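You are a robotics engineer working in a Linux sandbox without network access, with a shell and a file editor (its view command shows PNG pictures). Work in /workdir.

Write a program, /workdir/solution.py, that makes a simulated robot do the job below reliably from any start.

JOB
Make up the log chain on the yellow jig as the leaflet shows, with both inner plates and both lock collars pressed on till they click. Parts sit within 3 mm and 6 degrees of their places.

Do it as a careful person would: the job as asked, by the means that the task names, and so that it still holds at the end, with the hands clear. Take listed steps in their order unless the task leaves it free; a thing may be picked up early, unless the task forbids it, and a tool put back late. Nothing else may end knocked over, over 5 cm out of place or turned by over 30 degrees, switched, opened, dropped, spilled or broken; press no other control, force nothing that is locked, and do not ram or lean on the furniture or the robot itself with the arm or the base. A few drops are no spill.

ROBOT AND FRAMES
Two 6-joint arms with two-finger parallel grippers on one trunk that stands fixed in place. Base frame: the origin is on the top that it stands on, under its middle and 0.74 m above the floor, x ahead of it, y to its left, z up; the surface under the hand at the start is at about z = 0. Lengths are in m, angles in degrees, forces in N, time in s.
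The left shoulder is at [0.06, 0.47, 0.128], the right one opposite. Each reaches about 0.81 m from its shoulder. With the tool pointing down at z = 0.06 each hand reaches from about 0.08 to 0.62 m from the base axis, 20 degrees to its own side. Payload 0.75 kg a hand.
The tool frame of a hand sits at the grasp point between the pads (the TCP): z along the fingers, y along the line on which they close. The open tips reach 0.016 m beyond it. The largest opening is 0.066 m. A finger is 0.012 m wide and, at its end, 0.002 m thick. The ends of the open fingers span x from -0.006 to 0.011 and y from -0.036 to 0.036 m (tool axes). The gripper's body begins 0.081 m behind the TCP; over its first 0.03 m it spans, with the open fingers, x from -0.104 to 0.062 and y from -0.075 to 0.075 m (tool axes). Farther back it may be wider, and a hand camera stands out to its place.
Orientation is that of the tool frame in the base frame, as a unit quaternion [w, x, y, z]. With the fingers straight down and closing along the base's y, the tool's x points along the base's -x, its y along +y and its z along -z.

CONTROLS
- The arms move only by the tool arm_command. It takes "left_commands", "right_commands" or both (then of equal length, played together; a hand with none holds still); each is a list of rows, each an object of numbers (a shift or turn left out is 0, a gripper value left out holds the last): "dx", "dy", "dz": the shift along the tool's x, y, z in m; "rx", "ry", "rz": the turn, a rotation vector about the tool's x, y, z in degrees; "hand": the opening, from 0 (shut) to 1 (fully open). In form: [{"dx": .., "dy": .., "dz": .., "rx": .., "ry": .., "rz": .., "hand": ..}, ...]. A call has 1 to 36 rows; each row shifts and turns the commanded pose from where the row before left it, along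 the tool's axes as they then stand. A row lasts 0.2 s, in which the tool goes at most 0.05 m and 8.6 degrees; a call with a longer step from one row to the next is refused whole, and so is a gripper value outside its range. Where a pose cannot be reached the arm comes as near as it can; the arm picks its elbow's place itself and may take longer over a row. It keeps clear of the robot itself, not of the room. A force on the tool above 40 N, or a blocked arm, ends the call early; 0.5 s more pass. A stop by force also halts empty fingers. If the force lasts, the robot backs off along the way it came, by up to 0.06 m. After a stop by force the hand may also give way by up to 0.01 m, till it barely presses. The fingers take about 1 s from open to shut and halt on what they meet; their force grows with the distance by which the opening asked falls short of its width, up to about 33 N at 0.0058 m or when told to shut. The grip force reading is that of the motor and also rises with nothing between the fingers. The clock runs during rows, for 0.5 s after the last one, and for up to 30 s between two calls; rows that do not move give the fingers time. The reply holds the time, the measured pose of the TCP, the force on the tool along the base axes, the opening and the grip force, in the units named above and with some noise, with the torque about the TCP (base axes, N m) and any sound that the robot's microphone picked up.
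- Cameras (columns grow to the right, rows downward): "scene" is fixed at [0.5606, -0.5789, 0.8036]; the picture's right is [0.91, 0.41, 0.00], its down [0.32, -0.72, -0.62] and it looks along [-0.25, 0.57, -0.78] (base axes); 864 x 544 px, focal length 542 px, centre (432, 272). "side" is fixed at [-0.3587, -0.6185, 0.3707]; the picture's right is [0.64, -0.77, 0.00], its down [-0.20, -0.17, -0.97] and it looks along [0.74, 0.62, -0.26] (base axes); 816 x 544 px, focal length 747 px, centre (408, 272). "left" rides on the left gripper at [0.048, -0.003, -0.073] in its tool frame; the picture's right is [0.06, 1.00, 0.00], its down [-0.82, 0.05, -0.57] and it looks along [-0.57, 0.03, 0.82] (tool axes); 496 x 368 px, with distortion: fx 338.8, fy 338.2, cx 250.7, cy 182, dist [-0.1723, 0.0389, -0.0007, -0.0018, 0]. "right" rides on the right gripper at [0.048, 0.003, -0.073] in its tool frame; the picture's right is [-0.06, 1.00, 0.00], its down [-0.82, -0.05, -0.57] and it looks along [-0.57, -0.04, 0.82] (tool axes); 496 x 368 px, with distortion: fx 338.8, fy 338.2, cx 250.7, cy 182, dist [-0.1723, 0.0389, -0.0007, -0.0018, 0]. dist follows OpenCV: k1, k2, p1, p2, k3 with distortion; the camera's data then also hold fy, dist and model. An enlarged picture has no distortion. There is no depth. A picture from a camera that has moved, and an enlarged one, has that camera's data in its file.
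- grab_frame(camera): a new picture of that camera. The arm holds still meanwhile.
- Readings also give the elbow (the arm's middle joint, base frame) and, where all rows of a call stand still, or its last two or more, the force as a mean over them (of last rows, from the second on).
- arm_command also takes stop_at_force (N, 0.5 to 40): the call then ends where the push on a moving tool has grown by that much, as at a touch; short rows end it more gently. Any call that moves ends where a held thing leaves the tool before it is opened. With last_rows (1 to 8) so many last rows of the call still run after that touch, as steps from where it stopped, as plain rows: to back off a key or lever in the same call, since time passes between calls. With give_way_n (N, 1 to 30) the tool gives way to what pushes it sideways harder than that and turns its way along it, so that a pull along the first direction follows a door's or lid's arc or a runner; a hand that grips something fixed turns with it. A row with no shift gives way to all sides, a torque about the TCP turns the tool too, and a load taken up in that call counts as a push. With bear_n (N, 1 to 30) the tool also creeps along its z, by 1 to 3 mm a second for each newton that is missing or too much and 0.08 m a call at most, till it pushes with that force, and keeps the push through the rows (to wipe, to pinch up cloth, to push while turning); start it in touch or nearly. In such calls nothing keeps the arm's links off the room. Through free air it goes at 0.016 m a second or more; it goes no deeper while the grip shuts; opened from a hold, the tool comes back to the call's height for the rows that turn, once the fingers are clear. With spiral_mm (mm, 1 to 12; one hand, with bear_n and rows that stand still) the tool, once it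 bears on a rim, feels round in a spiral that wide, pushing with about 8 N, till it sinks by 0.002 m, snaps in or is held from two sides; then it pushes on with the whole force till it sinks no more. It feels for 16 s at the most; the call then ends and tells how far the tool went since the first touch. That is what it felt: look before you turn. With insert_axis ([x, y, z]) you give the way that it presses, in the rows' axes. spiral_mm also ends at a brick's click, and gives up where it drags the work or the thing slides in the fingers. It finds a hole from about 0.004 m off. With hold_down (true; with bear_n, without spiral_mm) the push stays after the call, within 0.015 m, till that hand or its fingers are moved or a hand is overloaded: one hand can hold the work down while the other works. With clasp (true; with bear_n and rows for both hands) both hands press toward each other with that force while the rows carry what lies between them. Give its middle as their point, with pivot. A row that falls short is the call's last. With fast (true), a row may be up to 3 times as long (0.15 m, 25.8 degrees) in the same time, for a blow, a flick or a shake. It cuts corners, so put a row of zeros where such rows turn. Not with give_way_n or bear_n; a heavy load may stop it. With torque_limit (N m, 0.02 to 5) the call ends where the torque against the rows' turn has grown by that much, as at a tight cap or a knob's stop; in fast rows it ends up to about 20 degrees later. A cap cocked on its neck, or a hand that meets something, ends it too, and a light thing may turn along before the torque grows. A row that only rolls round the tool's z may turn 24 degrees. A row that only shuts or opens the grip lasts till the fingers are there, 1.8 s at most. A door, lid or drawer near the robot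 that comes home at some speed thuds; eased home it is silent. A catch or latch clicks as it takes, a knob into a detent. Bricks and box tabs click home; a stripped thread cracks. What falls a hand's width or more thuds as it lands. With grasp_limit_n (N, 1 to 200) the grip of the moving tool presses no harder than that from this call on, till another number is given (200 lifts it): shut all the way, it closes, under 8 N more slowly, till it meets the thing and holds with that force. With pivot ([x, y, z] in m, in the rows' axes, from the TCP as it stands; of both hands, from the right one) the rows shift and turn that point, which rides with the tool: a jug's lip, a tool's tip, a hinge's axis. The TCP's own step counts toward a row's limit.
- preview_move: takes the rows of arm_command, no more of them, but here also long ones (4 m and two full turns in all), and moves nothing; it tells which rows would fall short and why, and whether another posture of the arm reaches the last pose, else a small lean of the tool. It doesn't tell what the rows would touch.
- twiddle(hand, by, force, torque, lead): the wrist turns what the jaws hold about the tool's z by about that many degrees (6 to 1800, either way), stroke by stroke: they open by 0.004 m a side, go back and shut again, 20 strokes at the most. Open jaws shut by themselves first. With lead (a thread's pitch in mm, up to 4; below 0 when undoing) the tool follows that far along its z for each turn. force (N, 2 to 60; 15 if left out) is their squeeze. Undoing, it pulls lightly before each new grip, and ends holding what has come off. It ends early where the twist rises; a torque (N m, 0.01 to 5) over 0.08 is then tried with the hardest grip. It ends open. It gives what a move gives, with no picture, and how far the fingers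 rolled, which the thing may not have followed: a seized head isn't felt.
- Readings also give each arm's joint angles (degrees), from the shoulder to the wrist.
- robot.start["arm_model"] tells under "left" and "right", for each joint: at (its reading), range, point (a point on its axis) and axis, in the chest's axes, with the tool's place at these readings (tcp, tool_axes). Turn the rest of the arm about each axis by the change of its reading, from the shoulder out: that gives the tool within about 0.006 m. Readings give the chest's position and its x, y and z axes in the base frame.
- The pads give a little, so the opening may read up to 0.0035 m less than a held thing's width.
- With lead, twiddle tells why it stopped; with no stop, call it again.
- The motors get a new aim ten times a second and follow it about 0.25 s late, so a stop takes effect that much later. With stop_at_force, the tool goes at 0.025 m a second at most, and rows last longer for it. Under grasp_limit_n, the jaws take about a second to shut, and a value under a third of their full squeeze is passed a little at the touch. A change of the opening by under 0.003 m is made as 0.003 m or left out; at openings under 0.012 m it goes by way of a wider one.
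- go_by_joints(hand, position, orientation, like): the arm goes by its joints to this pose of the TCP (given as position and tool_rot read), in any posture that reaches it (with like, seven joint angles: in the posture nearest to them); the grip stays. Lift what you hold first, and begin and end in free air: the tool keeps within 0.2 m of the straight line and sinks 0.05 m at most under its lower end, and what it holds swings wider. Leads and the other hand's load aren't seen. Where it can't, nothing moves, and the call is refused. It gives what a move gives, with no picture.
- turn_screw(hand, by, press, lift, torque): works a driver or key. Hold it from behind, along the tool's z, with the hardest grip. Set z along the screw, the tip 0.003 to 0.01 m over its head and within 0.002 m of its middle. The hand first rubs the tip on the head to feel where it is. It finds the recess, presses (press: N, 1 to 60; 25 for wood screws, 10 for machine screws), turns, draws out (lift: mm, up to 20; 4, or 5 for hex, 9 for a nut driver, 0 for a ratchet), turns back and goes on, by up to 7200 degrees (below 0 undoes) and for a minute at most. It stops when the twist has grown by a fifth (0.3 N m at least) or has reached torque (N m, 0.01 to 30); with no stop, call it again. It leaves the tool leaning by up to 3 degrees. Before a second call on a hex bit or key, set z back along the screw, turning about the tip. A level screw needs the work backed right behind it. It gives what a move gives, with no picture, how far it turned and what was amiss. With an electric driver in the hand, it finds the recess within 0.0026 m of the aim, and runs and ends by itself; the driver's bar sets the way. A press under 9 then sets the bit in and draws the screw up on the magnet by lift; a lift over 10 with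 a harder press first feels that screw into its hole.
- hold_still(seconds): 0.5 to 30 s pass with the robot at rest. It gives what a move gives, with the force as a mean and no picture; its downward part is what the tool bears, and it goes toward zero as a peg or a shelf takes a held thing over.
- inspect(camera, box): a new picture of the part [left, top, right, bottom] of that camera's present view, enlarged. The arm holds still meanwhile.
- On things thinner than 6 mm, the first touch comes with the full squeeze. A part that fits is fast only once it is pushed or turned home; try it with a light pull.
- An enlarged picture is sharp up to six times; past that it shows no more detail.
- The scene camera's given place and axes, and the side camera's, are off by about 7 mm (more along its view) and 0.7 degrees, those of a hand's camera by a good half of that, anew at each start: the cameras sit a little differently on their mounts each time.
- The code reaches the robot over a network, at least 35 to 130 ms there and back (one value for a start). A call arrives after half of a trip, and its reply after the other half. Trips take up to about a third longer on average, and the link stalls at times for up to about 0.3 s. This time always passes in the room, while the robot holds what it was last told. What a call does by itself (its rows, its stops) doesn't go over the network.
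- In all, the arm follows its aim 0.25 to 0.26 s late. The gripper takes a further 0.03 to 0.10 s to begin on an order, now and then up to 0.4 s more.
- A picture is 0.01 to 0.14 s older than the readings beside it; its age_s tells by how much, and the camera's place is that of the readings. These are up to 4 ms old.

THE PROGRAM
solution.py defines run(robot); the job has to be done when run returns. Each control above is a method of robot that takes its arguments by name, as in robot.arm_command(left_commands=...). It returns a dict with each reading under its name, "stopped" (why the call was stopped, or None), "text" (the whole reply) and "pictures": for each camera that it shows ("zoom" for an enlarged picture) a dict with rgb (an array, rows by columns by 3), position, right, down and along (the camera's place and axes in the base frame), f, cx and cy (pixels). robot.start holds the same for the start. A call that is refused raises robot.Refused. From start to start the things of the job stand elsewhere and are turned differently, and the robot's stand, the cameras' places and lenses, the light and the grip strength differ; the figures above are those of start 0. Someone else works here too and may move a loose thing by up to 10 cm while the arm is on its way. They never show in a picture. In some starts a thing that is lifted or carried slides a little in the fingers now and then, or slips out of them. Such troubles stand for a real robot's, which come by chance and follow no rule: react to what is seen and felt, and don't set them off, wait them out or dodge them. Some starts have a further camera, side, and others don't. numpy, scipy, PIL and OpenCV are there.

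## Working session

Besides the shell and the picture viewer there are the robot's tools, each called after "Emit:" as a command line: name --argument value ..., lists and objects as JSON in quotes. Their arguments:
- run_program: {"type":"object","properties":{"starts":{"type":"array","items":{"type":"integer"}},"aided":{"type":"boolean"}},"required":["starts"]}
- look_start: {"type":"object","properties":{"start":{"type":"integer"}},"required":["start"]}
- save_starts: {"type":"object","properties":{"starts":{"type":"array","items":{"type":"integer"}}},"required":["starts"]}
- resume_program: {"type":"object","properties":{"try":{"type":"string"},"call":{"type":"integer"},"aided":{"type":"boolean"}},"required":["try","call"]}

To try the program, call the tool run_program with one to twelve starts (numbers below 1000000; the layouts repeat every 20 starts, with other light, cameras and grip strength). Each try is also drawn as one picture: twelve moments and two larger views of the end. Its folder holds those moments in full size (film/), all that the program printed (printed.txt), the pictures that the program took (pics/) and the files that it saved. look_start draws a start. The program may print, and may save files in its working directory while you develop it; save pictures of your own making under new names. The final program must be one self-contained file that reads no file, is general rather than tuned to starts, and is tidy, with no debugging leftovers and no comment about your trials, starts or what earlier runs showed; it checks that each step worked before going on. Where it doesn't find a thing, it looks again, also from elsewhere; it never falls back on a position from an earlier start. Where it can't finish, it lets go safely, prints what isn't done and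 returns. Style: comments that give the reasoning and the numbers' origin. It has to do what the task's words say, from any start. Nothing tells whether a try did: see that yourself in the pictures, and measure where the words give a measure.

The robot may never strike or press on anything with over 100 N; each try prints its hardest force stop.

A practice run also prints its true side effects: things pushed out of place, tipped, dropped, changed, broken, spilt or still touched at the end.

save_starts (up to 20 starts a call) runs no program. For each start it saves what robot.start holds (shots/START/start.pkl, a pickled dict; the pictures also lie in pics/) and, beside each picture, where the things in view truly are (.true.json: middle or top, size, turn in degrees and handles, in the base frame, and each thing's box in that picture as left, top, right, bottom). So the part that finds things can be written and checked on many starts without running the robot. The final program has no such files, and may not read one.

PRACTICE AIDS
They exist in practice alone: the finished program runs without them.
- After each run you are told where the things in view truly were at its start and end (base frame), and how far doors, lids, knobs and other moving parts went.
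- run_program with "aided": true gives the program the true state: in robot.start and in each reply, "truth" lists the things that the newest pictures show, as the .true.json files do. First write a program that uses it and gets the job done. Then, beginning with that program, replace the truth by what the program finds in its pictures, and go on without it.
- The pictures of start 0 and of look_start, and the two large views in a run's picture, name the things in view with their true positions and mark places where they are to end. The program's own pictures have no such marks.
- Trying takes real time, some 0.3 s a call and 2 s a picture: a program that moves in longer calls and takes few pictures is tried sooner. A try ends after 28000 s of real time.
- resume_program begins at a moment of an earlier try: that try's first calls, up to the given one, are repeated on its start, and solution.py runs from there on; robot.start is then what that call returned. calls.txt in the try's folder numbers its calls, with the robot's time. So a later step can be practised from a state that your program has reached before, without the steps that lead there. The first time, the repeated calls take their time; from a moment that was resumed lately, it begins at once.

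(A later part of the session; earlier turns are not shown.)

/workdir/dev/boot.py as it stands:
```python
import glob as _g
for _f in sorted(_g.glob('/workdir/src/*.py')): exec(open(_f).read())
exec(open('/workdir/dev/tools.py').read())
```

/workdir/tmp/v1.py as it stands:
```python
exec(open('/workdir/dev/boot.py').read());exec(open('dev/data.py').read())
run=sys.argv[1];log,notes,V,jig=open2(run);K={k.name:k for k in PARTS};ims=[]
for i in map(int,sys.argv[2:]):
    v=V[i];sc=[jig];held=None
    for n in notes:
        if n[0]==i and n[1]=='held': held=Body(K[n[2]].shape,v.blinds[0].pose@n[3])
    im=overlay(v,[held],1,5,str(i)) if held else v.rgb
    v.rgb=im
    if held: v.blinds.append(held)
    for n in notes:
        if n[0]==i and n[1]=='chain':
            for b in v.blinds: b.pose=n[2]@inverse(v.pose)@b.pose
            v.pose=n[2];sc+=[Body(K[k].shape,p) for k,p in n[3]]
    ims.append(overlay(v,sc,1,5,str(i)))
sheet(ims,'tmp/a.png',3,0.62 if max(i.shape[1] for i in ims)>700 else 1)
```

Emit:
run_program --starts '[3,4,5,7,8,10,11,14,15,17,18,19]' --aided true

```text
start 3: the program ran to its end; ended at 1034 s after 546 calls; force stops 0; side effects: none; picture: runs/018_start3/film.png
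truly, at the start (base frame, m): pin link middle [0.047, 0.238, 0.029], turned -172.0 degrees; bush link middle [0.12, -0.032, 0.017], turned 76.0 degrees; chain roller middle [0.437, 0.312, 0.013], turned 41.0 degrees; chain roller middle [0.204, 0.278, 0.013], turned 24.0 degrees; brass shim middle [0.45, 0.389, 0.001], turned -158.0 degrees; bush link middle [0.354, 0.301, 0.017], turned -110.0 degrees; chain roller middle [0.382, 0.169, 0.013], turned -161.0 degrees; chain roller middle [0.226, 0.032, 0.013], turned -130.0 degrees; brass shim middle [0.067, 0.167, 0.001], turned 137.0 degrees; spur plate middle [0.427, -0.183, 0.013], turned -89.0 degrees; inner plate middle [0.199, -0.095, 0.009], turned -89.0 degrees; lock collar middle [0.405, -0.008, 0.006], turned 98.0 degrees; inner plate middle [0.28, -0.2, 0.013], turned -91.0 degrees; lock collar middle [0.345, -0.093, 0.006], turned 173.0 degrees; leaflet middle [0.596, 0.082, 0.133], turned -91.0 degrees; sanding arbor middle [0.255, -0.33, 0.061], turned -90.0 degrees
truly, at the end (base frame, m): pin link middle [0.304, 0.075, 0.041], turned 90.0 degrees; bush link middle [0.305, 0.009, 0.033], turned -90.0 degrees; chain roller middle [0.304, 0.174, 0.033], turned 7.0 degrees; chain roller middle [0.305, 0.108, 0.033], turned 26.0 degrees; brass shim middle [0.45, 0.389, 0.001], turned -158.0 degrees; bush link middle [0.305, 0.141, 0.033], turned -90.0 degrees; chain roller middle [0.305, 0.042, 0.033], turned -177.0 degrees; chain roller middle [0.305, -0.025, 0.033], turned -132.0 degrees; brass shim middle [0.067, 0.167, 0.001], turned 137.0 degrees; spur plate middle [0.427, -0.183, 0.013], turned -89.0 degrees; inner plate middle [0.303, 0.144, 0.053], turned -91.0 degrees; lock collar middle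 [0.405, -0.008, 0.006], turned 98.0 degrees; inner plate middle [0.305, 0.009, 0.049], turned -91.0 degrees; lock collar middle [0.345, -0.093, 0.006], turned 173.0 degrees; pilot drill middle [0.255, -0.39, 0.059], turned 90.0 degrees; thumb screw middle [0.255, -0.44, 0.034], turned 90.0 degrees
pin link: it hasn't gone home
inner plate: stopped in row 6 (right hand): the held thing left the tool; the commanded pose is now the measured one
inner plate: stopped in row 6 (left hand): the held thing left the tool; the commanded pose is now the measured one
inner plate: it doesn't click
inner plate: it doesn't click
inner plate: it doesn't click
inner plate: it has to be put on anew
inner plate: it isn't where it was
inner plate: it isn't where it was
inner plate: it isn't where it was
inner plate: it isn't where it was
inner plate: it isn't where it was
inner plate: it isn't where it was
inner plate: it isn't where it was
Giving up: it isn't where it was. Not done: inner plate, shim, spur plate, lock collar.
real 2180 cpu 149

start 4: the program ran to its end; ended at 1096 s after 600 calls; force stops 0; side effects: none; picture: runs/018_start4/film.png
truly, at the start (base frame, m): pin link middle [0.199, 0.285, 0.029], turned 97.0 degrees; bush link middle [0.185, 0.049, 0.017], turned 45.0 degrees; chain roller middle [0.065, 0.207, 0.013], turned -54.0 degrees; chain roller middle [0.103, -0.135, 0.013], turned -178.0 degrees; brass shim middle [0.397, 0.021, 0.008], turned -71.0 degrees; bush link middle [0.281, 0.235, 0.017], turned 65.0 degrees; chain roller middle [0.404, 0.257, 0.013], turned 58.0 degrees; chain roller middle [0.052, -0.11, 0.013], turned -67.0 degrees; brass shim middle [0.348, 0.194, 0.001], turned 69.0 degrees; spur plate middle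 [0.412, -0.214, 0.014], turned -105.0 degrees; inner plate middle [0.239, -0.213, 0.014], turned -101.0 degrees; lock collar middle [0.399, 0.187, 0.006], turned 100.0 degrees; inner plate middle [0.3, -0.204, 0.014], turned -95.0 degrees; lock collar middle [0.481, -0.264, 0.006], turned 17.0 degrees; leaflet middle [0.574, 0.014, 0.133], turned -92.0 degrees; sanding arbor middle [0.255, -0.38, 0.061], turned -90.0 degrees
truly, at the end (base frame, m): pin link middle [0.304, 0.025, 0.041], turned 90.0 degrees; bush link middle [0.304, 0.091, 0.033], turned 90.0 degrees; chain roller middle [0.304, 0.124, 0.033], turned -98.0 degrees; chain roller middle [0.304, -0.074, 0.033], turned 168.0 degrees; brass shim middle [0.304, -0.008, 0.052], turned 19.0 degrees; bush link middle [0.304, -0.041, 0.033], turned 91.0 degrees; chain roller middle [0.305, 0.058, 0.033], turned 27.0 degrees; chain roller middle [0.304, -0.007, 0.033], turned 100.0 degrees; brass shim middle [0.304, 0.058, 0.052], turned 50.0 degrees; spur plate middle [0.316, 0.025, 0.055], turned -90.0 degrees; inner plate middle [0.304, 0.091, 0.049], turned -90.0 degrees; lock collar middle [0.304, 0.058, 0.063], turned 84.0 degrees; inner plate middle [0.304, -0.041, 0.049], turned -89.0 degrees; lock collar middle [0.304, -0.008, 0.063], turned 108.0 degrees; pilot drill middle [0.255, -0.44, 0.059], turned 90.0 degrees; thumb screw middle [0.255, -0.49, 0.034], turned 90.0 degrees
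pin link: it isn't between the fingers
bush link: it stops 12 mm short
bush link: it stops 11 mm short
The chain is made up; both inner plates and both collars have clicked.
real 2521 cpu 101

start 5: the program ran to its end; ended at 929 s after 466 calls; force stops 1, the hardest at 40 N; side effects: none; picture: runs/018_start5/film.png
truly, at the start (base frame, m): pin link middle [0.253, 0.281, 0.029], turned -174.0 degrees; bush link middle [0.481, 0.243, 0.017], turned 103.0 degrees; chain roller middle [0.295, 0.391, 0.013], turned -120.0 degrees; chain roller middle [0.35, 0.269, 0.013], turned -109.0 degrees; brass shim middle [0.498, 0.02, 0.001], turned 87.0 degrees; bush link middle [0.397, 0.391, 0.017], turned 29.0 degrees; chain roller middle [0.132, 0.028, 0.013], turned -104.0 degrees; chain roller middle [0.24, 0.049, 0.013], turned -146.0 degrees; brass shim middle [0.309, 0.059, 0.007], turned 144.0 degrees; spur plate middle [0.479, -0.17, 0.014], turned -99.0 degrees; inner plate middle [0.3, -0.202, 0.013], turned -89.0 degrees; lock collar middle [0.435, 0.013, 0.006], turned 74.0 degrees; inner plate middle [0.255, -0.055, 0.002], turned -97.0 degrees; lock collar middle [0.386, -0.24, 0.006], turned -25.0 degrees; sanding arbor middle [0.305, -0.33, 0.061], turned -90.0 degrees; leaflet middle [0.648, 0.051, 0.133], turned -90.0 degrees
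truly, at the end (base frame, m): pin link middle [0.354, 0.074, 0.041], turned 90.0 degrees; bush link middle [0.354, 0.009, 0.033], turned -89.0 degrees; chain roller middle [0.354, 0.108, 0.033], turned -162.0 degrees; chain roller middle [0.354, 0.173, 0.033], turned -123.0 degrees; brass shim middle [0.498, 0.02, 0.001], turned 87.0 degrees; bush link middle [0.355, 0.141, 0.033], turned -90.0 degrees; chain roller middle [0.354, -0.025, 0.033], turned 4.0 degrees; chain roller middle [0.354, 0.042, 0.033], turned -129.0 degrees; brass shim middle [0.309, 0.059, 0.007], turned 144.0 degrees; spur plate middle [0.479, -0.17, 0.014], turned -99.0 degrees; inner plate middle [0.35, 0.009, 0.051], turned 85.0 degrees; lock collar middle [0.435, 0.013, 0.006], turned 74.0 degrees; inner plate middle [0.355, 0.141, 0.049], turned 90.0 degrees; lock collar middle [0.386, -0.24, 0.006], turned -25.0 degrees; pilot drill middle [0.305, -0.39, 0.059], turned 90.0 degrees; thumb screw middle [0.305, -0.44, 0.034], turned 90.0 degrees
inner plate: stopped in row 1 (left hand): the force on the tool passed its limit at 40 N (the readings are from after the stop); the commanded pose is now the measured one
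inner plate: it doesn't click
inner plate: it doesn't click
inner plate: it has to be put on anew
inner plate: it isn't where it was
inner plate: it isn't where it was
inner plate: it isn't where it was
inner plate: it isn't where it was
inner plate: it isn't where it was
inner plate: it isn't where it was
inner plate: it isn't where it was
inner plate: it isn't where it was
Giving up: it isn't where it was. Not done: inner plate, shim, spur plate, lock collar.
real 2057 cpu 155

start 7: the program ran to its end; ended at 1018 s after 546 calls; force stops 0; side effects: none; picture: runs/018_start7/film.png
truly, at the start (base frame, m): pin link middle [0.187, 0.218, 0.029], turned -5.0 degrees; bush link middle [0.208, 0.32, 0.017], turned 3.0 degrees; chain roller middle [0.301, 0.36, 0.013], turned 135.0 degrees; chain roller middle [0.163, 0.035, 0.013], turned 176.0 degrees; brass shim middle [0.13, 0.111, 0.001], turned 9.0 degrees; bush link middle [0.059, 0.317, 0.017], turned -117.0 degrees; chain roller middle [0.098, -0.111, 0.013], turned 6.0 degrees; chain roller middle [0.091, -0.166, 0.013], turned -51.0 degrees; brass shim middle [0.192, 0.119, 0.001], turned 127.0 degrees; spur plate middle [0.332, -0.21, 0.014], turned -90.0 degrees; inner plate middle [0.173, -0.214, 0.014], turned -94.0 degrees; lock collar middle [0.333, -0.039, 0.006], turned 99.0 degrees; inner plate middle [0.237, -0.211, 0.014], turned -77.0 degrees; lock collar middle [0.317, -0.29, 0.006], turned 175.0 degrees; leaflet middle [0.516, 0.118, 0.133], turned -89.0 degrees; sanding arbor middle [0.205, -0.38, 0.061], turned -90.0 degrees
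truly, at the end (base frame, m): pin link middle [0.254, 0.024, 0.041], turned -90.0 degrees; bush link middle [0.255, 0.091, 0.033], turned -91.0 degrees; chain roller middle [0.256, 0.123, 0.033], turned 105.0 degrees; chain roller middle [0.254, 0.058, 0.033], turned 147.0 degrees; brass shim middle [0.254, -0.008, 0.052], turned 90.0 degrees; bush link middle [0.254, -0.041, 0.033], turned 90.0 degrees; chain roller middle [0.255, -0.075, 0.033], turned 68.0 degrees; chain roller middle [0.254, -0.009, 0.033], turned -111.0 degrees; brass shim middle [0.254, 0.057, 0.052], turned 84.0 degrees; spur plate middle [0.266, 0.024, 0.055], turned -90.0 degrees; inner plate middle [0.254, -0.041, 0.049], turned -90.0 degrees; lock collar middle [0.254, 0.057, 0.063], turned 114.0 degrees; inner plate middle [0.255, 0.091, 0.049], turned 89.0 degrees; lock collar middle [0.254, -0.009, 0.063], turned -155.0 degrees; brass washer middle [0.335, -0.475, 0.014], turned 90.0 degrees; pilot drill middle [0.205, -0.44, 0.059], turned 90.0 degrees
bush link: it isn't where it was
roller: it isn't where it was
inner plate: it isn't where it was
shim: stopped in row 4 (left hand): the held thing left the tool; the commanded pose is now the measured one
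The chain is made up; both inner plates and both collars have clicked.
real 2340 cpu 142

start 8: the program ran to its end; ended at 1309 s after 657 calls; force stops 0; side effects: none; picture: runs/018_start8/film.png
truly, at the start (base frame, m): pin link middle [0.24, 0.134, 0.029], turned -87.0 degrees; bush link middle [0.18, 0.239, 0.017], turned -1.0 degrees; chain roller middle [0.174, 0.314, 0.013], turned 74.0 degrees; chain roller middle [0.178, 0.011, 0.013], turned -85.0 degrees; brass shim middle [0.4, 0.204, 0.001], turned -30.0 degrees; bush link middle [0.466, 0.311, 0.017], turned 122.0 degrees; chain roller middle [0.434, -0.024, 0.013], turned -76.0 degrees; chain roller middle [0.286, 0.002, 0.013], turned -91.0 degrees; brass shim middle [0.372, 0.279, 0.001], turned 115.0 degrees; spur plate middle [0.447, -0.215, 0.014], turned -93.0 degrees; inner plate middle [0.232, -0.134, 0.002], turned -114.0 degrees; lock collar middle [0.485, -0.062, 0.006], turned -10.0 degrees; inner plate middle [0.355, -0.21, 0.014], turned -90.0 degrees; lock collar middle [0.373, -0.124, 0.006], turned 175.0 degrees; sanding arbor middle [0.305, -0.38, 0.061], turned -90.0 degrees; leaflet middle [0.643, -0.009, 0.133], turned -90.0 degrees
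truly, at the end (base frame, m): pin link middle [0.354, 0.025, 0.041], turned -90.0 degrees; bush link middle [0.354, 0.091, 0.033], turned -90.0 degrees; chain roller middle [0.354, 0.124, 0.033], turned 91.0 degrees; chain roller middle [0.354, -0.008, 0.033], turned -36.0 degrees; brass shim middle [0.354, -0.008, 0.052], turned -53.0 degrees; bush link middle [0.355, -0.041, 0.033], turned -89.0 degrees; chain roller middle [0.356, -0.074, 0.033], turned 15.0 degrees; chain roller middle [0.354, 0.058, 0.033], turned -88.0 degrees; brass shim middle [0.355, 0.058, 0.052], turned 82.0 degrees; spur plate middle [0.489, -0.187, 0.013], turned -83.0 degrees; inner plate middle [0.355, -0.041, 0.049], turned -89.0 degrees; lock collar middle [0.485, -0.062, 0.006], turned -10.0 degrees; inner plate middle [0.354, 0.091, 0.049], turned -90.0 degrees; lock collar middle [0.373, -0.124, 0.006], turned 175.0 degrees; pilot drill middle [0.305, -0.44, 0.059], turned 90.0 degrees; thumb screw middle [0.305, -0.49, 0.034], turned 90.0 degrees
pin link: it hasn't gone home
roller: it isn't between the fingers
spur plate: stopped in row 6 (right hand): the held thing left the tool; the commanded pose is now the measured one
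spur plate: no spur plate is to be seen
spur plate: no spur plate is to be seen
spur plate: no spur plate is to be seen
Giving up: no spur plate is to be seen. Not done: spur plate, lock collar.
real 2683 cpu 361

start 10: the program ran to its end; ended at 940 s after 539 calls; force stops 0; side effects: none; picture: runs/018_start10/film.png
truly, at the start (base frame, m): pin link middle [0.241, 0.283, 0.029], turned 4.0 degrees; bush link middle [0.14, 0.116, 0.017], turned 11.0 degrees; chain roller middle [0.216, 0.2, 0.013], turned 56.0 degrees; chain roller middle [0.389, 0.162, 0.013], turned -109.0 degrees; brass shim middle [0.544, 0.224, 0.001], turned 59.0 degrees; bush link middle [0.309, 0.189, 0.017], turned 43.0 degrees; chain roller middle [0.179, 0.032, 0.013], turned -167.0 degrees; chain roller middle [0.402, -0.124, 0.013], turned 171.0 degrees; brass shim middle [0.384, -0.074, 0.012], turned 40.0 degrees; spur plate middle [0.43, -0.261, 0.014], turned -102.0 degrees; inner plate middle [0.166, -0.27, 0.002], turned -71.0 degrees; lock collar middle [0.391, -0.076, 0.006], turned 116.0 degrees; inner plate middle [0.193, -0.147, 0.002], turned -119.0 degrees; lock collar middle [0.376, -0.176, 0.006], turned -49.0 degrees; sanding arbor middle [0.255, -0.43, 0.061], turned -90.0 degrees; leaflet middle [0.589, -0.025, 0.133], turned -90.0 degrees
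truly, at the end (base frame, m): pin link middle [0.305, -0.025, 0.041], turned 90.0 degrees; bush link middle [0.305, -0.091, 0.033], turned -90.0 degrees; chain roller middle [0.305, 0.073, 0.033], turned 63.0 degrees; chain roller middle [0.305, 0.008, 0.033], turned -108.0 degrees; brass shim middle [0.305, 0.007, 0.052], turned 43.0 degrees; bush link middle [0.305, 0.04, 0.033], turned 90.0 degrees; chain roller middle [0.306, -0.125, 0.033], turned -119.0 degrees; chain roller middle [0.305, -0.059, 0.033], turned -175.0 degrees; brass shim middle [0.305, -0.058, 0.052], turned 120.0 degrees; spur plate middle [0.317, -0.026, 0.055], turned -90.0 degrees; inner plate middle [0.305, 0.04, 0.049], turned -89.0 degrees; lock collar middle [0.305, -0.058, 0.063], turned 131.0 degrees; inner plate middle [0.305, -0.091, 0.049], turned -90.0 degrees; lock collar middle [0.305, 0.008, 0.063], turned 56.0 degrees; pilot drill middle [0.255, -0.49, 0.059], turned 90.0 degrees; sanding arbor middle [0.255, -0.43, 0.061], turned -90.0 degrees
bush link: it stops 15 mm short
bush link: it stops 7 mm short
shim: it isn't between the fingers
The chain is made up; both inner plates and both collars have clicked.
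real 2164 cpu 106

start 11: the program ran to its end; ended at 909 s after 504 calls; force stops 0; side effects: none; picture: runs/018_start11/film.png
truly, at the start (base frame, m): pin link middle [0.227, 0.222, 0.029], turned 80.0 degrees; bush link middle [0.377, 0.358, 0.017], turned 64.0 degrees; chain roller middle [0.251, 0.134, 0.013], turned 80.0 degrees; chain roller middle [0.142, 0.256, 0.013], turned 31.0 degrees; brass shim middle [0.475, 0.132, 0.01], turned -14.0 degrees; bush link middle [0.457, 0.22, 0.017], turned 19.0 degrees; chain roller middle [0.42, 0.02, 0.013], turned -55.0 degrees; chain roller middle [0.246, 0.015, 0.013], turned -169.0 degrees; brass shim middle [0.352, 0.233, 0.001], turned 137.0 degrees; spur plate middle [0.447, -0.188, 0.013], turned -90.0 degrees; inner plate middle [0.216, -0.199, 0.002], turned -73.0 degrees; lock collar middle [0.506, -0.115, 0.006], turned 150.0 degrees; inner plate middle [0.369, -0.202, 0.014], turned -90.0 degrees; lock collar middle [0.394, -0.324, 0.006], turned -22.0 degrees; sanding arbor middle [0.305, -0.38, 0.061], turned -90.0 degrees; leaflet middle [0.642, 0.029, 0.133], turned -89.0 degrees
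truly, at the end (base frame, m): pin link middle [0.355, 0.025, 0.041], turned 90.0 degrees; bush link middle [0.355, -0.041, 0.033], turned 90.0 degrees; chain roller middle [0.354, 0.124, 0.033], turned 96.0 degrees; chain roller middle [0.355, 0.058, 0.033], turned 48.0 degrees; brass shim middle [0.475, 0.132, 0.01], turned -14.0 degrees; bush link middle [0.355, 0.091, 0.033], turned -90.0 degrees; chain roller middle [0.355, -0.008, 0.033], turned -70.0 degrees; chain roller middle [0.355, -0.075, 0.033], turned -175.0 degrees; brass shim middle [0.354, 0.058, 0.052], turned 121.0 degrees; spur plate middle [0.447, -0.188, 0.013], turned -90.0 degrees; inner plate middle [0.355, 0.091, 0.049], turned -90.0 degrees; lock collar middle [0.506, -0.115, 0.006], turned 150.0 degrees; inner plate middle [0.355, -0.041, 0.049], turned -90.0 degrees; lock collar middle [0.394, -0.324, 0.006], turned -22.0 degrees; pilot drill middle [0.305, -0.44, 0.059], turned 90.0 degrees; thumb screw middle [0.305, -0.49, 0.034], turned 90.0 degrees
roller: it isn't between the fingers
shim: it isn't where it was
shim: it isn't between the fingers
shim: it isn't where it was
shim: it isn't where it was
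shim: it isn't where it was
shim: it isn't where it was
shim: it isn't where it was
shim: it isn't where it was
shim: it isn't where it was
shim: it isn't where it was
shim: it isn't where it was
shim: it isn't where it was
Giving up: it isn't where it was. Not done: shim, spur plate, lock collar.
real 1924 cpu 132

start 14: the program ran to its end; ended at 999 s after 561 calls; force stops 0; side effects: none; picture: runs/018_start14/film.png
truly, at the start (base frame, m): pin link middle [0.205, 0.384, 0.029], turned 133.0 degrees; bush link middle [0.376, 0.386, 0.017], turned 60.0 degrees; chain roller middle [0.117, 0.163, 0.013], turned 54.0 degrees; chain roller middle [0.238, 0.304, 0.013], turned 101.0 degrees; brass shim middle [0.201, -0.002, 0.001], turned 1.0 degrees; bush link middle [0.5, 0.358, 0.017], turned 78.0 degrees; chain roller middle [0.355, 0.126, 0.013], turned -50.0 degrees; chain roller middle [0.337, 0.275, 0.013], turned 75.0 degrees; brass shim middle [0.343, -0.206, 0.007], turned -6.0 degrees; spur plate middle [0.438, -0.171, 0.014], turned -96.0 degrees; inner plate middle [0.176, -0.106, 0.002], turned -82.0 degrees; lock collar middle [0.449, 0.107, 0.006], turned -161.0 degrees; inner plate middle [0.279, -0.156, 0.014], turned -92.0 degrees; lock collar middle [0.303, -0.274, 0.006], turned -170.0 degrees; leaflet middle [0.595, 0.067, 0.133], turned -89.0 degrees; sanding arbor middle [0.255, -0.33, 0.061], turned -90.0 degrees
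truly, at the end (base frame, m): pin link middle [0.304, 0.075, 0.041], turned 90.0 degrees; bush link middle [0.304, 0.009, 0.033], turned -90.0 degrees; chain roller middle [0.304, -0.024, 0.033], turned 132.0 degrees; chain roller middle [0.304, 0.042, 0.033], turned 87.0 degrees; brass shim middle [0.304, 0.042, 0.052], turned 12.0 degrees; bush link middle [0.304, 0.141, 0.033], turned 90.0 degrees; chain roller middle [0.304, 0.174, 0.033], turned -80.0 degrees; chain roller middle [0.304, 0.107, 0.033], turned 48.0 degrees; brass shim middle [0.305, 0.108, 0.052], turned 159.0 degrees; spur plate middle [0.317, 0.075, 0.055], turned -90.0 degrees; inner plate middle [0.304, 0.009, 0.049], turned -90.0 degrees; lock collar middle [0.304, 0.108, 0.063], turned 150.0 degrees; inner plate middle [0.304, 0.141, 0.049], turned -90.0 degrees; lock collar middle [0.304, 0.042, 0.063], turned 88.0 degrees; pilot drill middle [0.255, -0.39, 0.059], turned 90.0 degrees; thumb screw middle [0.255, -0.44, 0.034], turned 90.0 degrees
inner plate: stopped in row 8 (right hand): the held thing left the tool; the commanded pose is now the measured one
inner plate: it isn't where it was
inner plate: stopped in row 6 (left hand): the held thing left the tool; the commanded pose is now the measured one
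inner plate: stopped in row 7 (left hand): the held thing left the tool; the commanded pose is now the measured one
The chain is made up; both inner plates and both collars have clicked.
real 2295 cpu 117

start 15: the program ran to its end; ended at 1206 s after 667 calls; force stops 0; side effects: none; picture: runs/018_start15/film.png
truly, at the start (base frame, m): pin link middle [0.453, 0.38, 0.029], turned 6.0 degrees; bush link middle [0.087, 0.289, 0.017], turned 34.0 degrees; chain roller middle [0.435, 0.145, 0.013], turned -114.0 degrees; chain roller middle [0.284, 0.07, 0.013], turned 75.0 degrees; brass shim middle [0.465, -0.072, 0.001], turned -3.0 degrees; bush link middle [0.226, 0.224, 0.017], turned 76.0 degrees; chain roller middle [0.197, -0.166, 0.013], turned -113.0 degrees; chain roller middle [0.16, 0.116, 0.013], turned -169.0 degrees; brass shim middle [0.461, 0.267, 0.001], turned -23.0 degrees; spur plate middle [0.445, -0.249, 0.014], turned -88.0 degrees; inner plate middle [0.274, -0.204, 0.014], turned -91.0 degrees; lock collar middle [0.376, 0.242, 0.006], turned -158.0 degrees; inner plate middle [0.355, -0.21, 0.014], turned -90.0 degrees; lock collar middle [0.345, -0.224, 0.006], turned 104.0 degrees; sanding arbor middle [0.305, -0.38, 0.061], turned -90.0 degrees; leaflet middle [0.645, 0.069, 0.133], turned -90.0 degrees
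truly, at the end (base frame, m): pin link middle [0.355, 0.024, 0.041], turned -90.0 degrees; bush link middle [0.355, -0.041, 0.033], turned 90.0 degrees; chain roller middle [0.354, 0.058, 0.033], turned -126.0 degrees; chain roller middle [0.355, 0.124, 0.033], turned 90.0 degrees; brass shim middle [0.354, -0.009, 0.052], turned 15.0 degrees; bush link middle [0.355, 0.09, 0.033], turned 90.0 degrees; chain roller middle [0.355, -0.075, 0.033], turned -125.0 degrees; chain roller middle [0.354, -0.009, 0.033], turned -136.0 degrees; brass shim middle [0.354, 0.057, 0.052], turned -39.0 degrees; spur plate middle [0.366, 0.024, 0.055], turned -90.0 degrees; inner plate middle [0.355, -0.041, 0.048], turned -90.0 degrees; lock collar middle [0.355, 0.057, 0.063], turned 173.0 degrees; inner plate middle [0.355, 0.09, 0.049], turned -90.0 degrees; lock collar middle [0.354, -0.009, 0.063], turned -61.0 degrees; pilot drill middle [0.305, -0.44, 0.059], turned 90.0 degrees; thumb screw middle [0.305, -0.49, 0.034], turned 90.0 degrees
bush link: it stops 8 mm short
roller: stopped in row 6 (left hand): the held thing left the tool; the commanded pose is now the measured one
spur plate: it hasn't gone home
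lock collar: it stops 3 mm short
The chain is made up; both inner plates and both collars have clicked.
real 2766 cpu 108

start 17: the program ran to its end; ended at 1303 s after 735 calls; force stops 0; side effects: none; picture: runs/018_start17/film.png
truly, at the start (base frame, m): pin link middle [0.153, -0.005, 0.029], turned 93.0 degrees; bush link middle [0.129, 0.122, 0.017], turned -131.0 degrees; chain roller middle [0.431, -0.07, 0.013], turned 69.0 degrees; chain roller middle [0.47, 0.224, 0.013], turned -70.0 degrees; brass shim middle [0.323, 0.095, 0.013], turned 142.0 degrees; bush link middle [0.255, -0.023, 0.017], turned 109.0 degrees; chain roller middle [0.266, -0.114, 0.013], turned -11.0 degrees; chain roller middle [0.116, -0.154, 0.013], turned 125.0 degrees; brass shim middle [0.327, 0.175, 0.001], turned -99.0 degrees; spur plate middle [0.458, -0.172, 0.014], turned -90.0 degrees; inner plate middle [0.305, -0.204, 0.014], turned -89.0 degrees; lock collar middle [0.484, -0.031, 0.006], turned -6.0 degrees; inner plate middle [0.362, -0.246, 0.014], turned -90.0 degrees; lock collar middle [0.553, -0.274, 0.006], turned 99.0 degrees; sanding arbor middle [0.305, -0.38, 0.061], turned -90.0 degrees; wide washer middle [0.435, -0.4, 0.014], turned 90.0 degrees
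truly, at the end (base frame, m): pin link middle [0.354, 0.024, 0.041], turned 90.0 degrees; bush link middle [0.355, -0.041, 0.033], turned -90.0 degrees; chain roller middle [0.354, -0.009, 0.033], turned 84.0 degrees; chain roller middle [0.355, 0.124, 0.033], turned -88.0 degrees; brass shim middle [0.354, -0.008, 0.052], turned -60.0 degrees; bush link middle [0.354, 0.091, 0.033], turned 89.0 degrees; chain roller middle [0.355, -0.075, 0.033], turned -24.0 degrees; chain roller middle [0.354, 0.057, 0.033], turned 85.0 degrees; brass shim middle [0.354, 0.057, 0.052], turned -88.0 degrees; spur plate middle [0.366, 0.024, 0.055], turned -90.0 degrees; inner plate middle [0.355, -0.041, 0.049], turned -90.0 degrees; lock collar middle [0.354, 0.057, 0.063], turned 8.0 degrees; inner plate middle [0.354, 0.091, 0.049], turned -91.0 degrees; lock collar middle [0.354, -0.009, 0.063], turned 38.0 degrees; pilot drill middle [0.305, -0.44, 0.059], turned 90.0 degrees; thumb screw middle [0.305, -0.49, 0.034], turned 90.0 degrees
bush link: stopped in row 7 (left hand): the held thing left the tool; the commanded pose is now the measured one
bush link: it stops 14 mm short
bush link: it stops 17 mm short
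roller: it isn't between the fingers
shim: it isn't in its place
shim: no grip is free
spur plate: it isn't in its place
spur plate: the fingers landed on something, 3 mm too high
spur plate: the fingers landed on something, 4 mm too high
spur plate: the fingers landed on something, 3 mm too high
spur plate: the fingers landed on something, 4 mm too high
spur plate: the fingers landed on something, 4 mm too high
spur plate: the fingers landed on something, 3 mm too high
spur plate: stopped in row 4 (left hand): the held thing left the tool; the commanded pose is now the measured one
The chain is made up; both inner plates and both collars have clicked.
real 2859 cpu 146

start 18: the program ran to its end; ended at 940 s after 527 calls; force stops 0; side effects: none; picture: runs/018_start18/film.png
truly, at the start (base frame, m): pin link middle [0.157, 0.132, 0.029], turned 54.0 degrees; bush link middle [0.208, 0.347, 0.017], turned -135.0 degrees; chain roller middle [0.279, 0.193, 0.013], turned -154.0 degrees; chain roller middle [0.447, 0.242, 0.013], turned -23.0 degrees; brass shim middle [0.288, -0.064, 0.001], turned 86.0 degrees; bush link middle [0.361, 0.321, 0.017], turned -96.0 degrees; chain roller middle [0.202, 0.237, 0.013], turned 94.0 degrees; chain roller middle [0.406, 0.166, 0.013], turned 97.0 degrees; brass shim middle [0.434, 0.351, 0.001], turned 11.0 degrees; spur plate middle [0.462, -0.212, 0.014], turned -95.0 degrees; inner plate middle [0.233, -0.221, 0.01], turned -70.0 degrees; lock collar middle [0.346, 0.229, 0.006], turned -66.0 degrees; inner plate middle [0.342, -0.185, 0.013], turned -90.0 degrees; lock collar middle [0.44, -0.027, 0.006], turned 147.0 degrees; leaflet middle [0.626, 0.042, 0.133], turned -88.0 degrees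; sanding arbor middle [0.305, -0.38, 0.061], turned -90.0 degrees
truly, at the end (base frame, m): pin link middle [0.354, 0.024, 0.041], turned 90.0 degrees; bush link middle [0.354, -0.041, 0.033], turned -89.0 degrees; chain roller middle [0.354, -0.008, 0.033], turned -152.0 degrees; chain roller middle [0.355, 0.124, 0.033], turned -51.0 degrees; brass shim middle [0.354, -0.008, 0.052], turned -45.0 degrees; bush link middle [0.355, 0.091, 0.033], turned -90.0 degrees; chain roller middle [0.354, 0.058, 0.033], turned 94.0 degrees; chain roller middle [0.354, -0.074, 0.033], turned -111.0 degrees; brass shim middle [0.354, 0.057, 0.052], turned -30.0 degrees; spur plate middle [0.367, 0.024, 0.055], turned -90.0 degrees; inner plate middle [0.354, -0.041, 0.049], turned -89.0 degrees; lock collar middle [0.354, 0.057, 0.063], turned -77.0 degrees; inner plate middle [0.355, 0.091, 0.049], turned -90.0 degrees; lock collar middle [0.354, -0.009, 0.063], turned 161.0 degrees; pilot drill middle [0.305, -0.44, 0.059], turned 90.0 degrees; thumb screw middle [0.305, -0.49, 0.034], turned 90.0 degrees
shim: stopped in row 5 (right hand): the held thing left the tool; the commanded pose is now the measured one
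The chain is made up; both inner plates and both collars have clicked.
real 2055 cpu 103

start 19: the program ran to its end; ended at 1205 s after 629 calls; force stops 1, the hardest at 40 N; side effects: none; picture: runs/018_start19/film.png
truly, at the start (base frame, m): pin link middle [0.389, 0.244, 0.029], turned 52.0 degrees; bush link middle [0.237, 0.201, 0.017], turned -14.0 degrees; chain roller middle [0.354, 0.164, 0.013], turned -6.0 degrees; chain roller middle [0.276, -0.059, 0.013], turned 150.0 degrees; brass shim middle [0.447, -0.177, 0.001], turned 108.0 degrees; bush link middle [0.432, 0.098, 0.017], turned -88.0 degrees; chain roller middle [0.505, -0.037, 0.013], turned 177.0 degrees; chain roller middle [0.221, -0.111, 0.013], turned 50.0 degrees; brass shim middle [0.311, 0.064, 0.008], turned -86.0 degrees; spur plate middle [0.46, -0.264, 0.014], turned -85.0 degrees; inner plate middle [0.252, -0.26, 0.009], turned -90.0 degrees; lock collar middle [0.466, 0.224, 0.006], turned -158.0 degrees; inner plate middle [0.364, -0.265, 0.014], turned -90.0 degrees; lock collar middle [0.45, -0.116, 0.006], turned -136.0 degrees; sanding arbor middle [0.305, -0.43, 0.061], turned -90.0 degrees; wide washer middle [0.435, -0.45, 0.014], turned 90.0 degrees
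truly, at the end (base frame, m): pin link middle [0.356, -0.026, 0.041], turned -90.0 degrees; bush link middle [0.355, 0.041, 0.033], turned -90.0 degrees; chain roller middle [0.355, 0.074, 0.033], turned -19.0 degrees; chain roller middle [0.355, -0.059, 0.033], turned 132.0 degrees; brass shim middle [0.447, -0.177, 0.001], turned 108.0 degrees; bush link middle [0.355, -0.091, 0.033], turned -90.0 degrees; chain roller middle [0.355, 0.007, 0.033], turned -166.0 degrees; chain roller middle [0.355, -0.125, 0.033], turned 38.0 degrees; brass shim middle [0.311, 0.064, 0.008], turned -86.0 degrees; spur plate middle [0.46, -0.264, 0.014], turned -85.0 degrees; inner plate middle [0.243, -0.26, 0.016], turned -90.0 degrees; lock collar middle [0.466, 0.224, 0.006], turned -158.0 degrees; inner plate middle [0.355, -0.091, 0.049], turned -90.0 degrees; lock collar middle [0.45, -0.116, 0.006], turned -136.0 degrees; pilot drill middle [0.305, -0.49, 0.059], turned 90.0 degrees; sanding arbor middle [0.305, -0.43, 0.061], turned -90.0 degrees
bush link: it stops 16 mm short
bush link: it stops 19 mm short
bush link: a pose was out of reach
bush link: it stops 17 mm short
bush link: it stops 19 mm short
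inner plate: the fingers closed to 3 mm
inner plate: it isn't where it was
inner plate: it isn't where it was
inner plate: it isn't where it was
inner plate: it isn't where it was
inner plate: it isn't where it was
inner plate: it isn't where it was
inner plate: it isn't where it was
inner plate: stopped in row 9 (left hand): the force on the tool passed its limit at 40 N (the readings are from after the stop); the commanded pose is now the measured one
inner plate: it isn't where it was
inner plate: it isn't where it was
inner plate: it isn't where it was
inner plate: it isn't where it was
Giving up: it isn't where it was. Not done: inner plate, shim, spur plate, lock collar.
real 2459 cpu 269
```

```bash
cd /workdir; for s in 4 10 19; do echo == $s; awk '/advance bush link/{p=1} /advance roller/{p=0} p' runs/018_start$s/trace.txt | grep -E "sight|lower|wiggle|!!!|in hand|verify" | awk '{k=$3 $4; if(k=="inhand"){h=$0;next} if($3=="sight"){s=$0;next} if(s!=""){print h; print s; s=""} print}' | cut -c1-110 | head -44; done
```

```text
== 4
119 231s  lower short 1.34 miss 0.58 F [ 0.4 -0.1  9.1]
127 243s  in hand 0.62 [ 4.74  0.25 16.53] [  0.1   -0.44 -57.29] gap 31.20
127 243s  sight off [ 0.7  -0.48 56.82  0.4  -0.48 56.94]
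128 245s  lower short 0.17 miss 0.60 F [ 0.9 -0.5  1. ]
130 248s  lower short -1.10 miss 0.66 F [ 0.9  0.6 -0.6]
131 250s  lower short -0.17 miss 0.50 F [0.6 0.2 1.9]
135 255s  verify 0.62 [-0.36 -0.34  0.81] [ 0.01 -0.04  0.33]
142 267s  lower short 1.55 miss 2.56 F [ 0.8  0.  10. ]
150 279s  in hand 0.59 [ 8.58  0.03 16.03] [-10.87  -0.   -56.25] gap 31.20
150 279s  sight off [ 0.47 -0.09 53.98  0.51 -0.09 54.27]
154 283s  lower short 0.60 miss 1.61 F [0.1 1.5 3.8]
155 285s  lower short 15.73 miss 0.98 F [-1.2  7.7 18.4]
156 288s  wiggle 3 at [-0.12 -3.92 12.  ] F [-0.1  0.1 13.9]
157 292s  wiggle 4.50 at [-0.01 -3.88 11.82] F [-2.4  4.4  9.7]
157 292s !!! bush link: it stops 12 mm short
165 307s  in hand 0.62 [10.38  0.06 12.39] [-35.86   0.09 -44.68] gap 31.20
165 307s  sight off [ 0.38  0.51 54.93  0.64  0.51 54.87]
169 311s  lower short 1.02 miss 0.98 F [-0.3  1.8  4.6]
170 315s  wiggle 3 at [-0.92  1.97 -6.89] F [ 1.4 -1.6 -1.1]
175 320s  lower short 1.80 miss 0.33 F [-2.3  8.7  8.3]
176 323s  wiggle 3 at [0.03 0.33 0.34] F [-1.1  0.5  1.8]
178 326s  lower short 10.73 miss 0.09 F [-5.6 12.9 20.1]
179 329s  wiggle 3 at [-0.06  0.13 11.2 ] F [-4.8  8.4 17.7]
180 332s  wiggle 4.50 at [ 0.22  0.15 11.32] F [-3.9  8.1 15.5]
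180 332s !!! bush link: it stops 11 mm short
184 343s  lower short -0.64 miss 1.01 F [ 0.7 -0.5  3.5]
198 368s  lower short 0.80 miss 0.24 F [-1.2 -1.1  9.9]
212 396s  in hand 0.57 [ 4.07 -0.01 16.13] [ -0.31   0.05 -57.29] gap 31.20
212 396s  sight off [-0.6   0.13 55.97 -0.95  0.13 55.9 ]
213 397s  lower short 0.13 miss 0.34 F [-0.6  0.2 -0.1]
215 400s  lower short -0.35 miss 0.16 F [-0.3  0.2  0.5]
217 403s  lower short 0.35 miss 0.22 F [0.4 1.5 2. ]
221 408s  verify 0.63 [-0.67 -0.37 -0.35] [0.86 0.91 0.33]
== 10
107 206s  lower short 1.20 miss 0.87 F [-1.6  1.8  9.2]
120 230s  in hand 0.59 [ 5.66  0.06 15.87] [ -0.71   0.1  -57.29] gap 31.20
120 230s  sight off [ 0.2   0.11 55.4   0.44  0.11 55.65]
121 231s  lower short 0.07 miss 0.59 F [1.2 0.1 2. ]
122 233s  lower short -0.63 miss 0.36 F [ 0.9  0.2 -0.3]
123 235s  lower short 0.25 miss 0.63 F [0.2 0.7 2.5]
127 240s  verify 0.59 [0.02 0.12 0.37] [ 0.74 -0.21 -0.2 ]
135 254s  lower short 1.35 miss 0.63 F [ 2.6  1.2 10.6]
147 278s  in hand 0.61 [ 0.38 -0.08 17.1 ] [ 19.41   0.07 -53.91] gap 31.20
147 278s  sight off [-0.01  0.3  56.79  0.31  0.29 56.88]
151 282s  lower short 2.96 miss 1.65 F [ 1.9 -4.1  2.2]
152 285s  wiggle 3 at [-1.1   0.53 -4.27] F [ 2.5 -5.8 -0.4]
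154 288s  lower short 17.62 miss 0.87 F [-0.8  4.4 13.4]
155 291s  wiggle 3 at [ 0.53 -1.03 17.51] F [-1.8  5.6 11.1]
156 294s  wiggle 4.50 at [-0.12 -3.8  14.57] F [-0.5  1.7  6. ]
156 294s !!! bush link: it stops 15 mm short
163 315s  lower short -0.47 miss 1.35 F [ 0.4 -1.3  2.6]
174 336s  lower short 1.37 miss 0.87 F [0.  2.2 9.6]
183 351s  in hand 0.57 [ 4.82  0.01 16.19] [  0.05   0.2  -57.3 ] gap 31.20
183 351s  sight off [ 0.21  0.52 56.39  0.41  0.51 56.44]
187 355s  lower short -2.99 miss 0.55 F [ 0.2  0.2 -0.3]
188 357s  lower short 9.53 miss 0.42 F [-2.8 -2.9 12.4]
189 360s  wiggle 3 at [0.27 0.11 8.31] F [-2.1 -1.7 11.2]
190 364s  wiggle 4.50 at [0.36 0.57 6.69] F [-0.3  1.  12.2]
190 364s !!! bush link: it stops 7 mm short
198 378s  in hand 0.59 [ 4.45  0.02 16.23] [  2.93   0.86 -57.21] gap 31.20
198 378s  sight off [-0.37 -0.31 55.85 -0.61 -0.3  55.97]
199 380s  lower short -0.54 miss 0.24 F [0.7 0.8 0.7]
200 382s  lower short 0.48 miss 0.03 F [0.2 1.5 0.4]
201 384s  lower short 0.42 miss 0.15 F [0.3 2.1 3.7]
205 389s  verify 0.65 [ 0.54 -0.03  0.26] [0.39 1.17 0.68]
== 19
113 223s  lower short 1.51 miss 0.66 F [-0.1  0.6  8.3]
121 235s  in hand 0.63 [ 3.95  0.03 16.23] [  0.08  -0.03 -57.3 ] gap 31.40
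121 235s  sight off [-0.15 -0.19 56.7  -0.32 -0.19 56.53]
122 237s  lower short -0.43 miss 0.79 F [ 0.9 -2.4 -0.1]
126 242s  lower short 3.09 miss 0.23 F [ 1.2 -0.1  9.2]
127 245s  wiggle 3 at [-0.4   1.92 -6.03] F [ 2.6 -1.1 -0.6]
129 248s  lower short 0.32 miss 1.15 F [ 3.8 -2.6  7.9]
133 253s  verify 0.62 [-1.12  0.34  0.95] [ 0.78 -0.88  0.07]
144 275s  lower short 1.21 miss 0.68 F [ 2.7 -0.3 11.7]
152 291s  lower short 1.25 miss 1.27 F [ 0.6 -0.7  8.3]
165 315s  lower short 1.52 miss 1.22 F [-0.4  0.7  8.6]
174 330s  in hand 0.60 [ 3.69 -0.02 16.13] [  0.01  -0.04 -57.3 ] gap 31.40
174 330s  sight off [ 0.27  0.   56.07  0.11  0.   56.22]
178 334s  lower short -0.60 miss 1.95 F [1.1 4.1 1.9]
179 336s  lower short 16.18 miss 4.45 F [-0.9  0.7 17.7]
180 340s  wiggle 3 at [ 1.71  3.69 15.87] F [-0.7  1.2 18.6]
181 343s  wiggle 4.50 at [ 2.21  3.71 15.66] F [-0.1  0.4 18. ]
181 343s !!! bush link: it stops 16 mm short
190 361s  in hand 0.64 [ 2.47  0.04 15.19] [ 15.87   0.37 -55.05] gap 31.40
190 361s  sight off [ 0.11  0.49 56.05  0.1   0.57 52.9 ]
194 365s  lower short 0.71 miss 1.42 F [-0.3  0.8  4.4]
195 368s  lower short 19.26 miss 3.72 F [-0.7  2.1 20.8]
196 371s  wiggle 3 at [ 2.38  2.75 19.02] F [ 0.3  3.1 19.1]
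197 375s  wiggle 4.50 at [ 2.3   2.95 18.51] F [ 0.4  2.4 20.1]
197 375s !!! bush link: it stops 19 mm short
201 380s  in hand 0.67 [ 3.57 -0.07 12.41] [ 32.33   1.28 -47.28] gap 31.40
201 380s  sight off [-0.85 -0.55 71.22 -0.62  2.91 50.35]
201 380s !!! bush link: a pose was out of reach
208 396s  lower short -0.01 miss 1.84 F [-1.3  1.   4.8]
218 411s  lower short 1.45 miss 0.92 F [-2.1 -0.7 10.8]
226 422s  in hand 0.61 [ 3.46 -0.1  16.69] [  0.74  -0.12 -57.29] gap 31.40
226 422s  sight off [ 0.38  0.24 55.59  0.39  0.24 55.79]
230 427s  lower short -0.39 miss 1.34 F [0.2 1.2 3.1]
231 429s  lower short 18.26 miss 3.10 F [-2.9 -1.9 20.5]
232 432s  wiggle 3 at [ 2.06  2.41 18.07] F [-1.6 -1.6 21. ]
233 436s  wiggle 4.50 at [ 2.55  3.25 17.41] F [-2.1 -1.9 21. ]
233 436s !!! bush link: it stops 17 mm short
240 448s  in hand 0.62 [ 3.27 -0.09 14.38] [ 20.12   1.58 -53.62] gap 31.40
240 448s  sight off [ 0.29  0.21 56.11  0.19  0.21 55.87]
244 452s  lower short 0.29 miss 1.14 F [0.8 2.5 5. ]
245 455s  lower short 19.27 miss 2.50 F [-0.1  4.6 20. ]
246 458s  wiggle 3 at [ 1.66  1.59 19.01] F [ 1.2  3.1 20.5]
247 462s  wiggle 4.50 at [ 1.76  1.79 18.52] F [ 1.5  3.3 19.3]
247 462s !!! bush link: it stops 19 mm short
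```

```bash
cd /workdir; awk '/advance pin link/{p=1} /advance roller/{p=0} p' runs/018_start19/trace.txt | grep -E "verify|chain|sight|!!!" | cut -c1-120 | tail -32; OPENBLAS_NUM_THREADS=1 python3 tmp/v1.py runs/018_start19 133 170 174 190 226 240
```

```text
133 253s  verify 0.62 [-1.12  0.34  0.95] [ 0.78 -0.88  0.07]
171 323s  chain 0.80 [0.  0.7] drift [0.02 0.02 0.55] [ 0.07 -0.03  0.05]
171 323s  sight off [-1.15  0.6  57.94 -0.96  0.6  57.86]
174 330s  chain 0.80 [0.33 0.78] drift [ 0.08 -0.07  0.5 ] [ 0.05 -0.04  0.05]
174 330s  sight off [ 0.27  0.   56.07  0.11  0.   56.22]
181 343s !!! bush link: it stops 16 mm short
185 348s  chain 0.85 [0. 0.] drift [-0.04  0.09  0.23] [ 0.05 -0.04  0.05]
185 348s  sight off [-1.03  1.42 66.44 -1.47  3.19 51.37]
190 361s  chain 0.55 [0.   0.52] drift [-0.14  0.15  0.15] [ 0.16 -0.    0.01]
190 361s  sight off [ 0.11  0.49 56.05  0.1   0.57 52.9 ]
197 375s !!! bush link: it stops 19 mm short
201 380s  chain 0.47 [0.   0.48] drift [0.1  0.04 0.21] [ 0.19 -0.03 -0.02]
201 380s  sight off [-0.85 -0.55 71.22 -0.62  2.91 50.35]
201 380s !!! bush link: a pose was out of reach
224 419s  chain 0.77 [0.   0.74] drift [ 0.14 -0.16  0.32] [ 0.03 -0.06  0.06]
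224 419s  sight off [-0.48  0.85 57.97 -0.23  0.85 57.78]
226 422s  chain 0.76 [0.48 0.74] drift [0.14 0.02 0.49] [ 0.08 -0.03  0.01]
226 422s  sight off [ 0.38  0.24 55.59  0.39  0.24 55.79]
233 436s !!! bush link: it stops 17 mm short
237 441s  chain 0.79 [0. 0.] drift [0.45 0.27 0.33] [-0.   -0.04 -0.01]
237 441s  sight off [-0.71  2.92 48.7   0.33 -0.96 70.92]
240 448s  chain 0.59 [0.  0.4] drift [ 0.23 -0.38  1.1 ] [ 0.34  0.02 -0.06]
240 448s  sight off [ 0.29  0.21 56.11  0.19  0.21 55.87]
247 462s !!! bush link: it stops 19 mm short
251 472s  chain 0.68 [0. 0.] drift [ 0.12  0.28 -0.45] [ 0.03 -0.01 -0.1 ]
251 472s  sight off [-0.36  3.25 56.58 -0.52  6.04 75.58]
256 485s  chain 0.77 [0. 0.] drift [-0.17  1.06 -0.18] [-0.08 -0.01  0.1 ]
256 485s  sight off [-0.31 -1.2  54.09 -0.1  -1.2  53.43]
260 494s  chain 0.75 [0. 0.] drift [-0.19  1.29 -0.27] [-0.09  0.01  0.07]
260 494s  sight off [-0.33 -0.11 54.83 -0.25 -0.11 54.77]
273 510s  chain 0.80 [0.47 0.67] drift [-0.18  0.59 -0.34] [-0.12 -0.09  0.12]
273 510s  verify 0.63 [-2.03  0.1   2.11] [ 0.14 -0.81 -1.24]Traceback (most recent call last):
  File "/workdir/tmp/v1.py", line 4, in <module>
    v=V[i];sc=[jig];held=None
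      ~^^^
KeyError: 170
```

View /workdir/tmp/a.png

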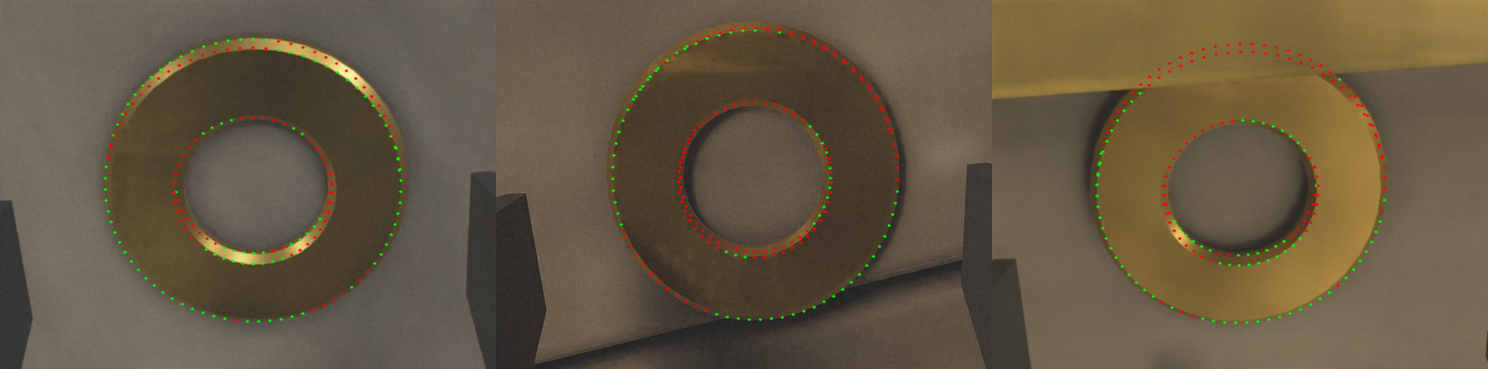

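```bash
cd /workdir; OPENBLAS_NUM_THREADS=1 python3 tmp/v1.py runs/018_start19 133 174 190 226 260 273 && echo ok
```

```text
ok
```

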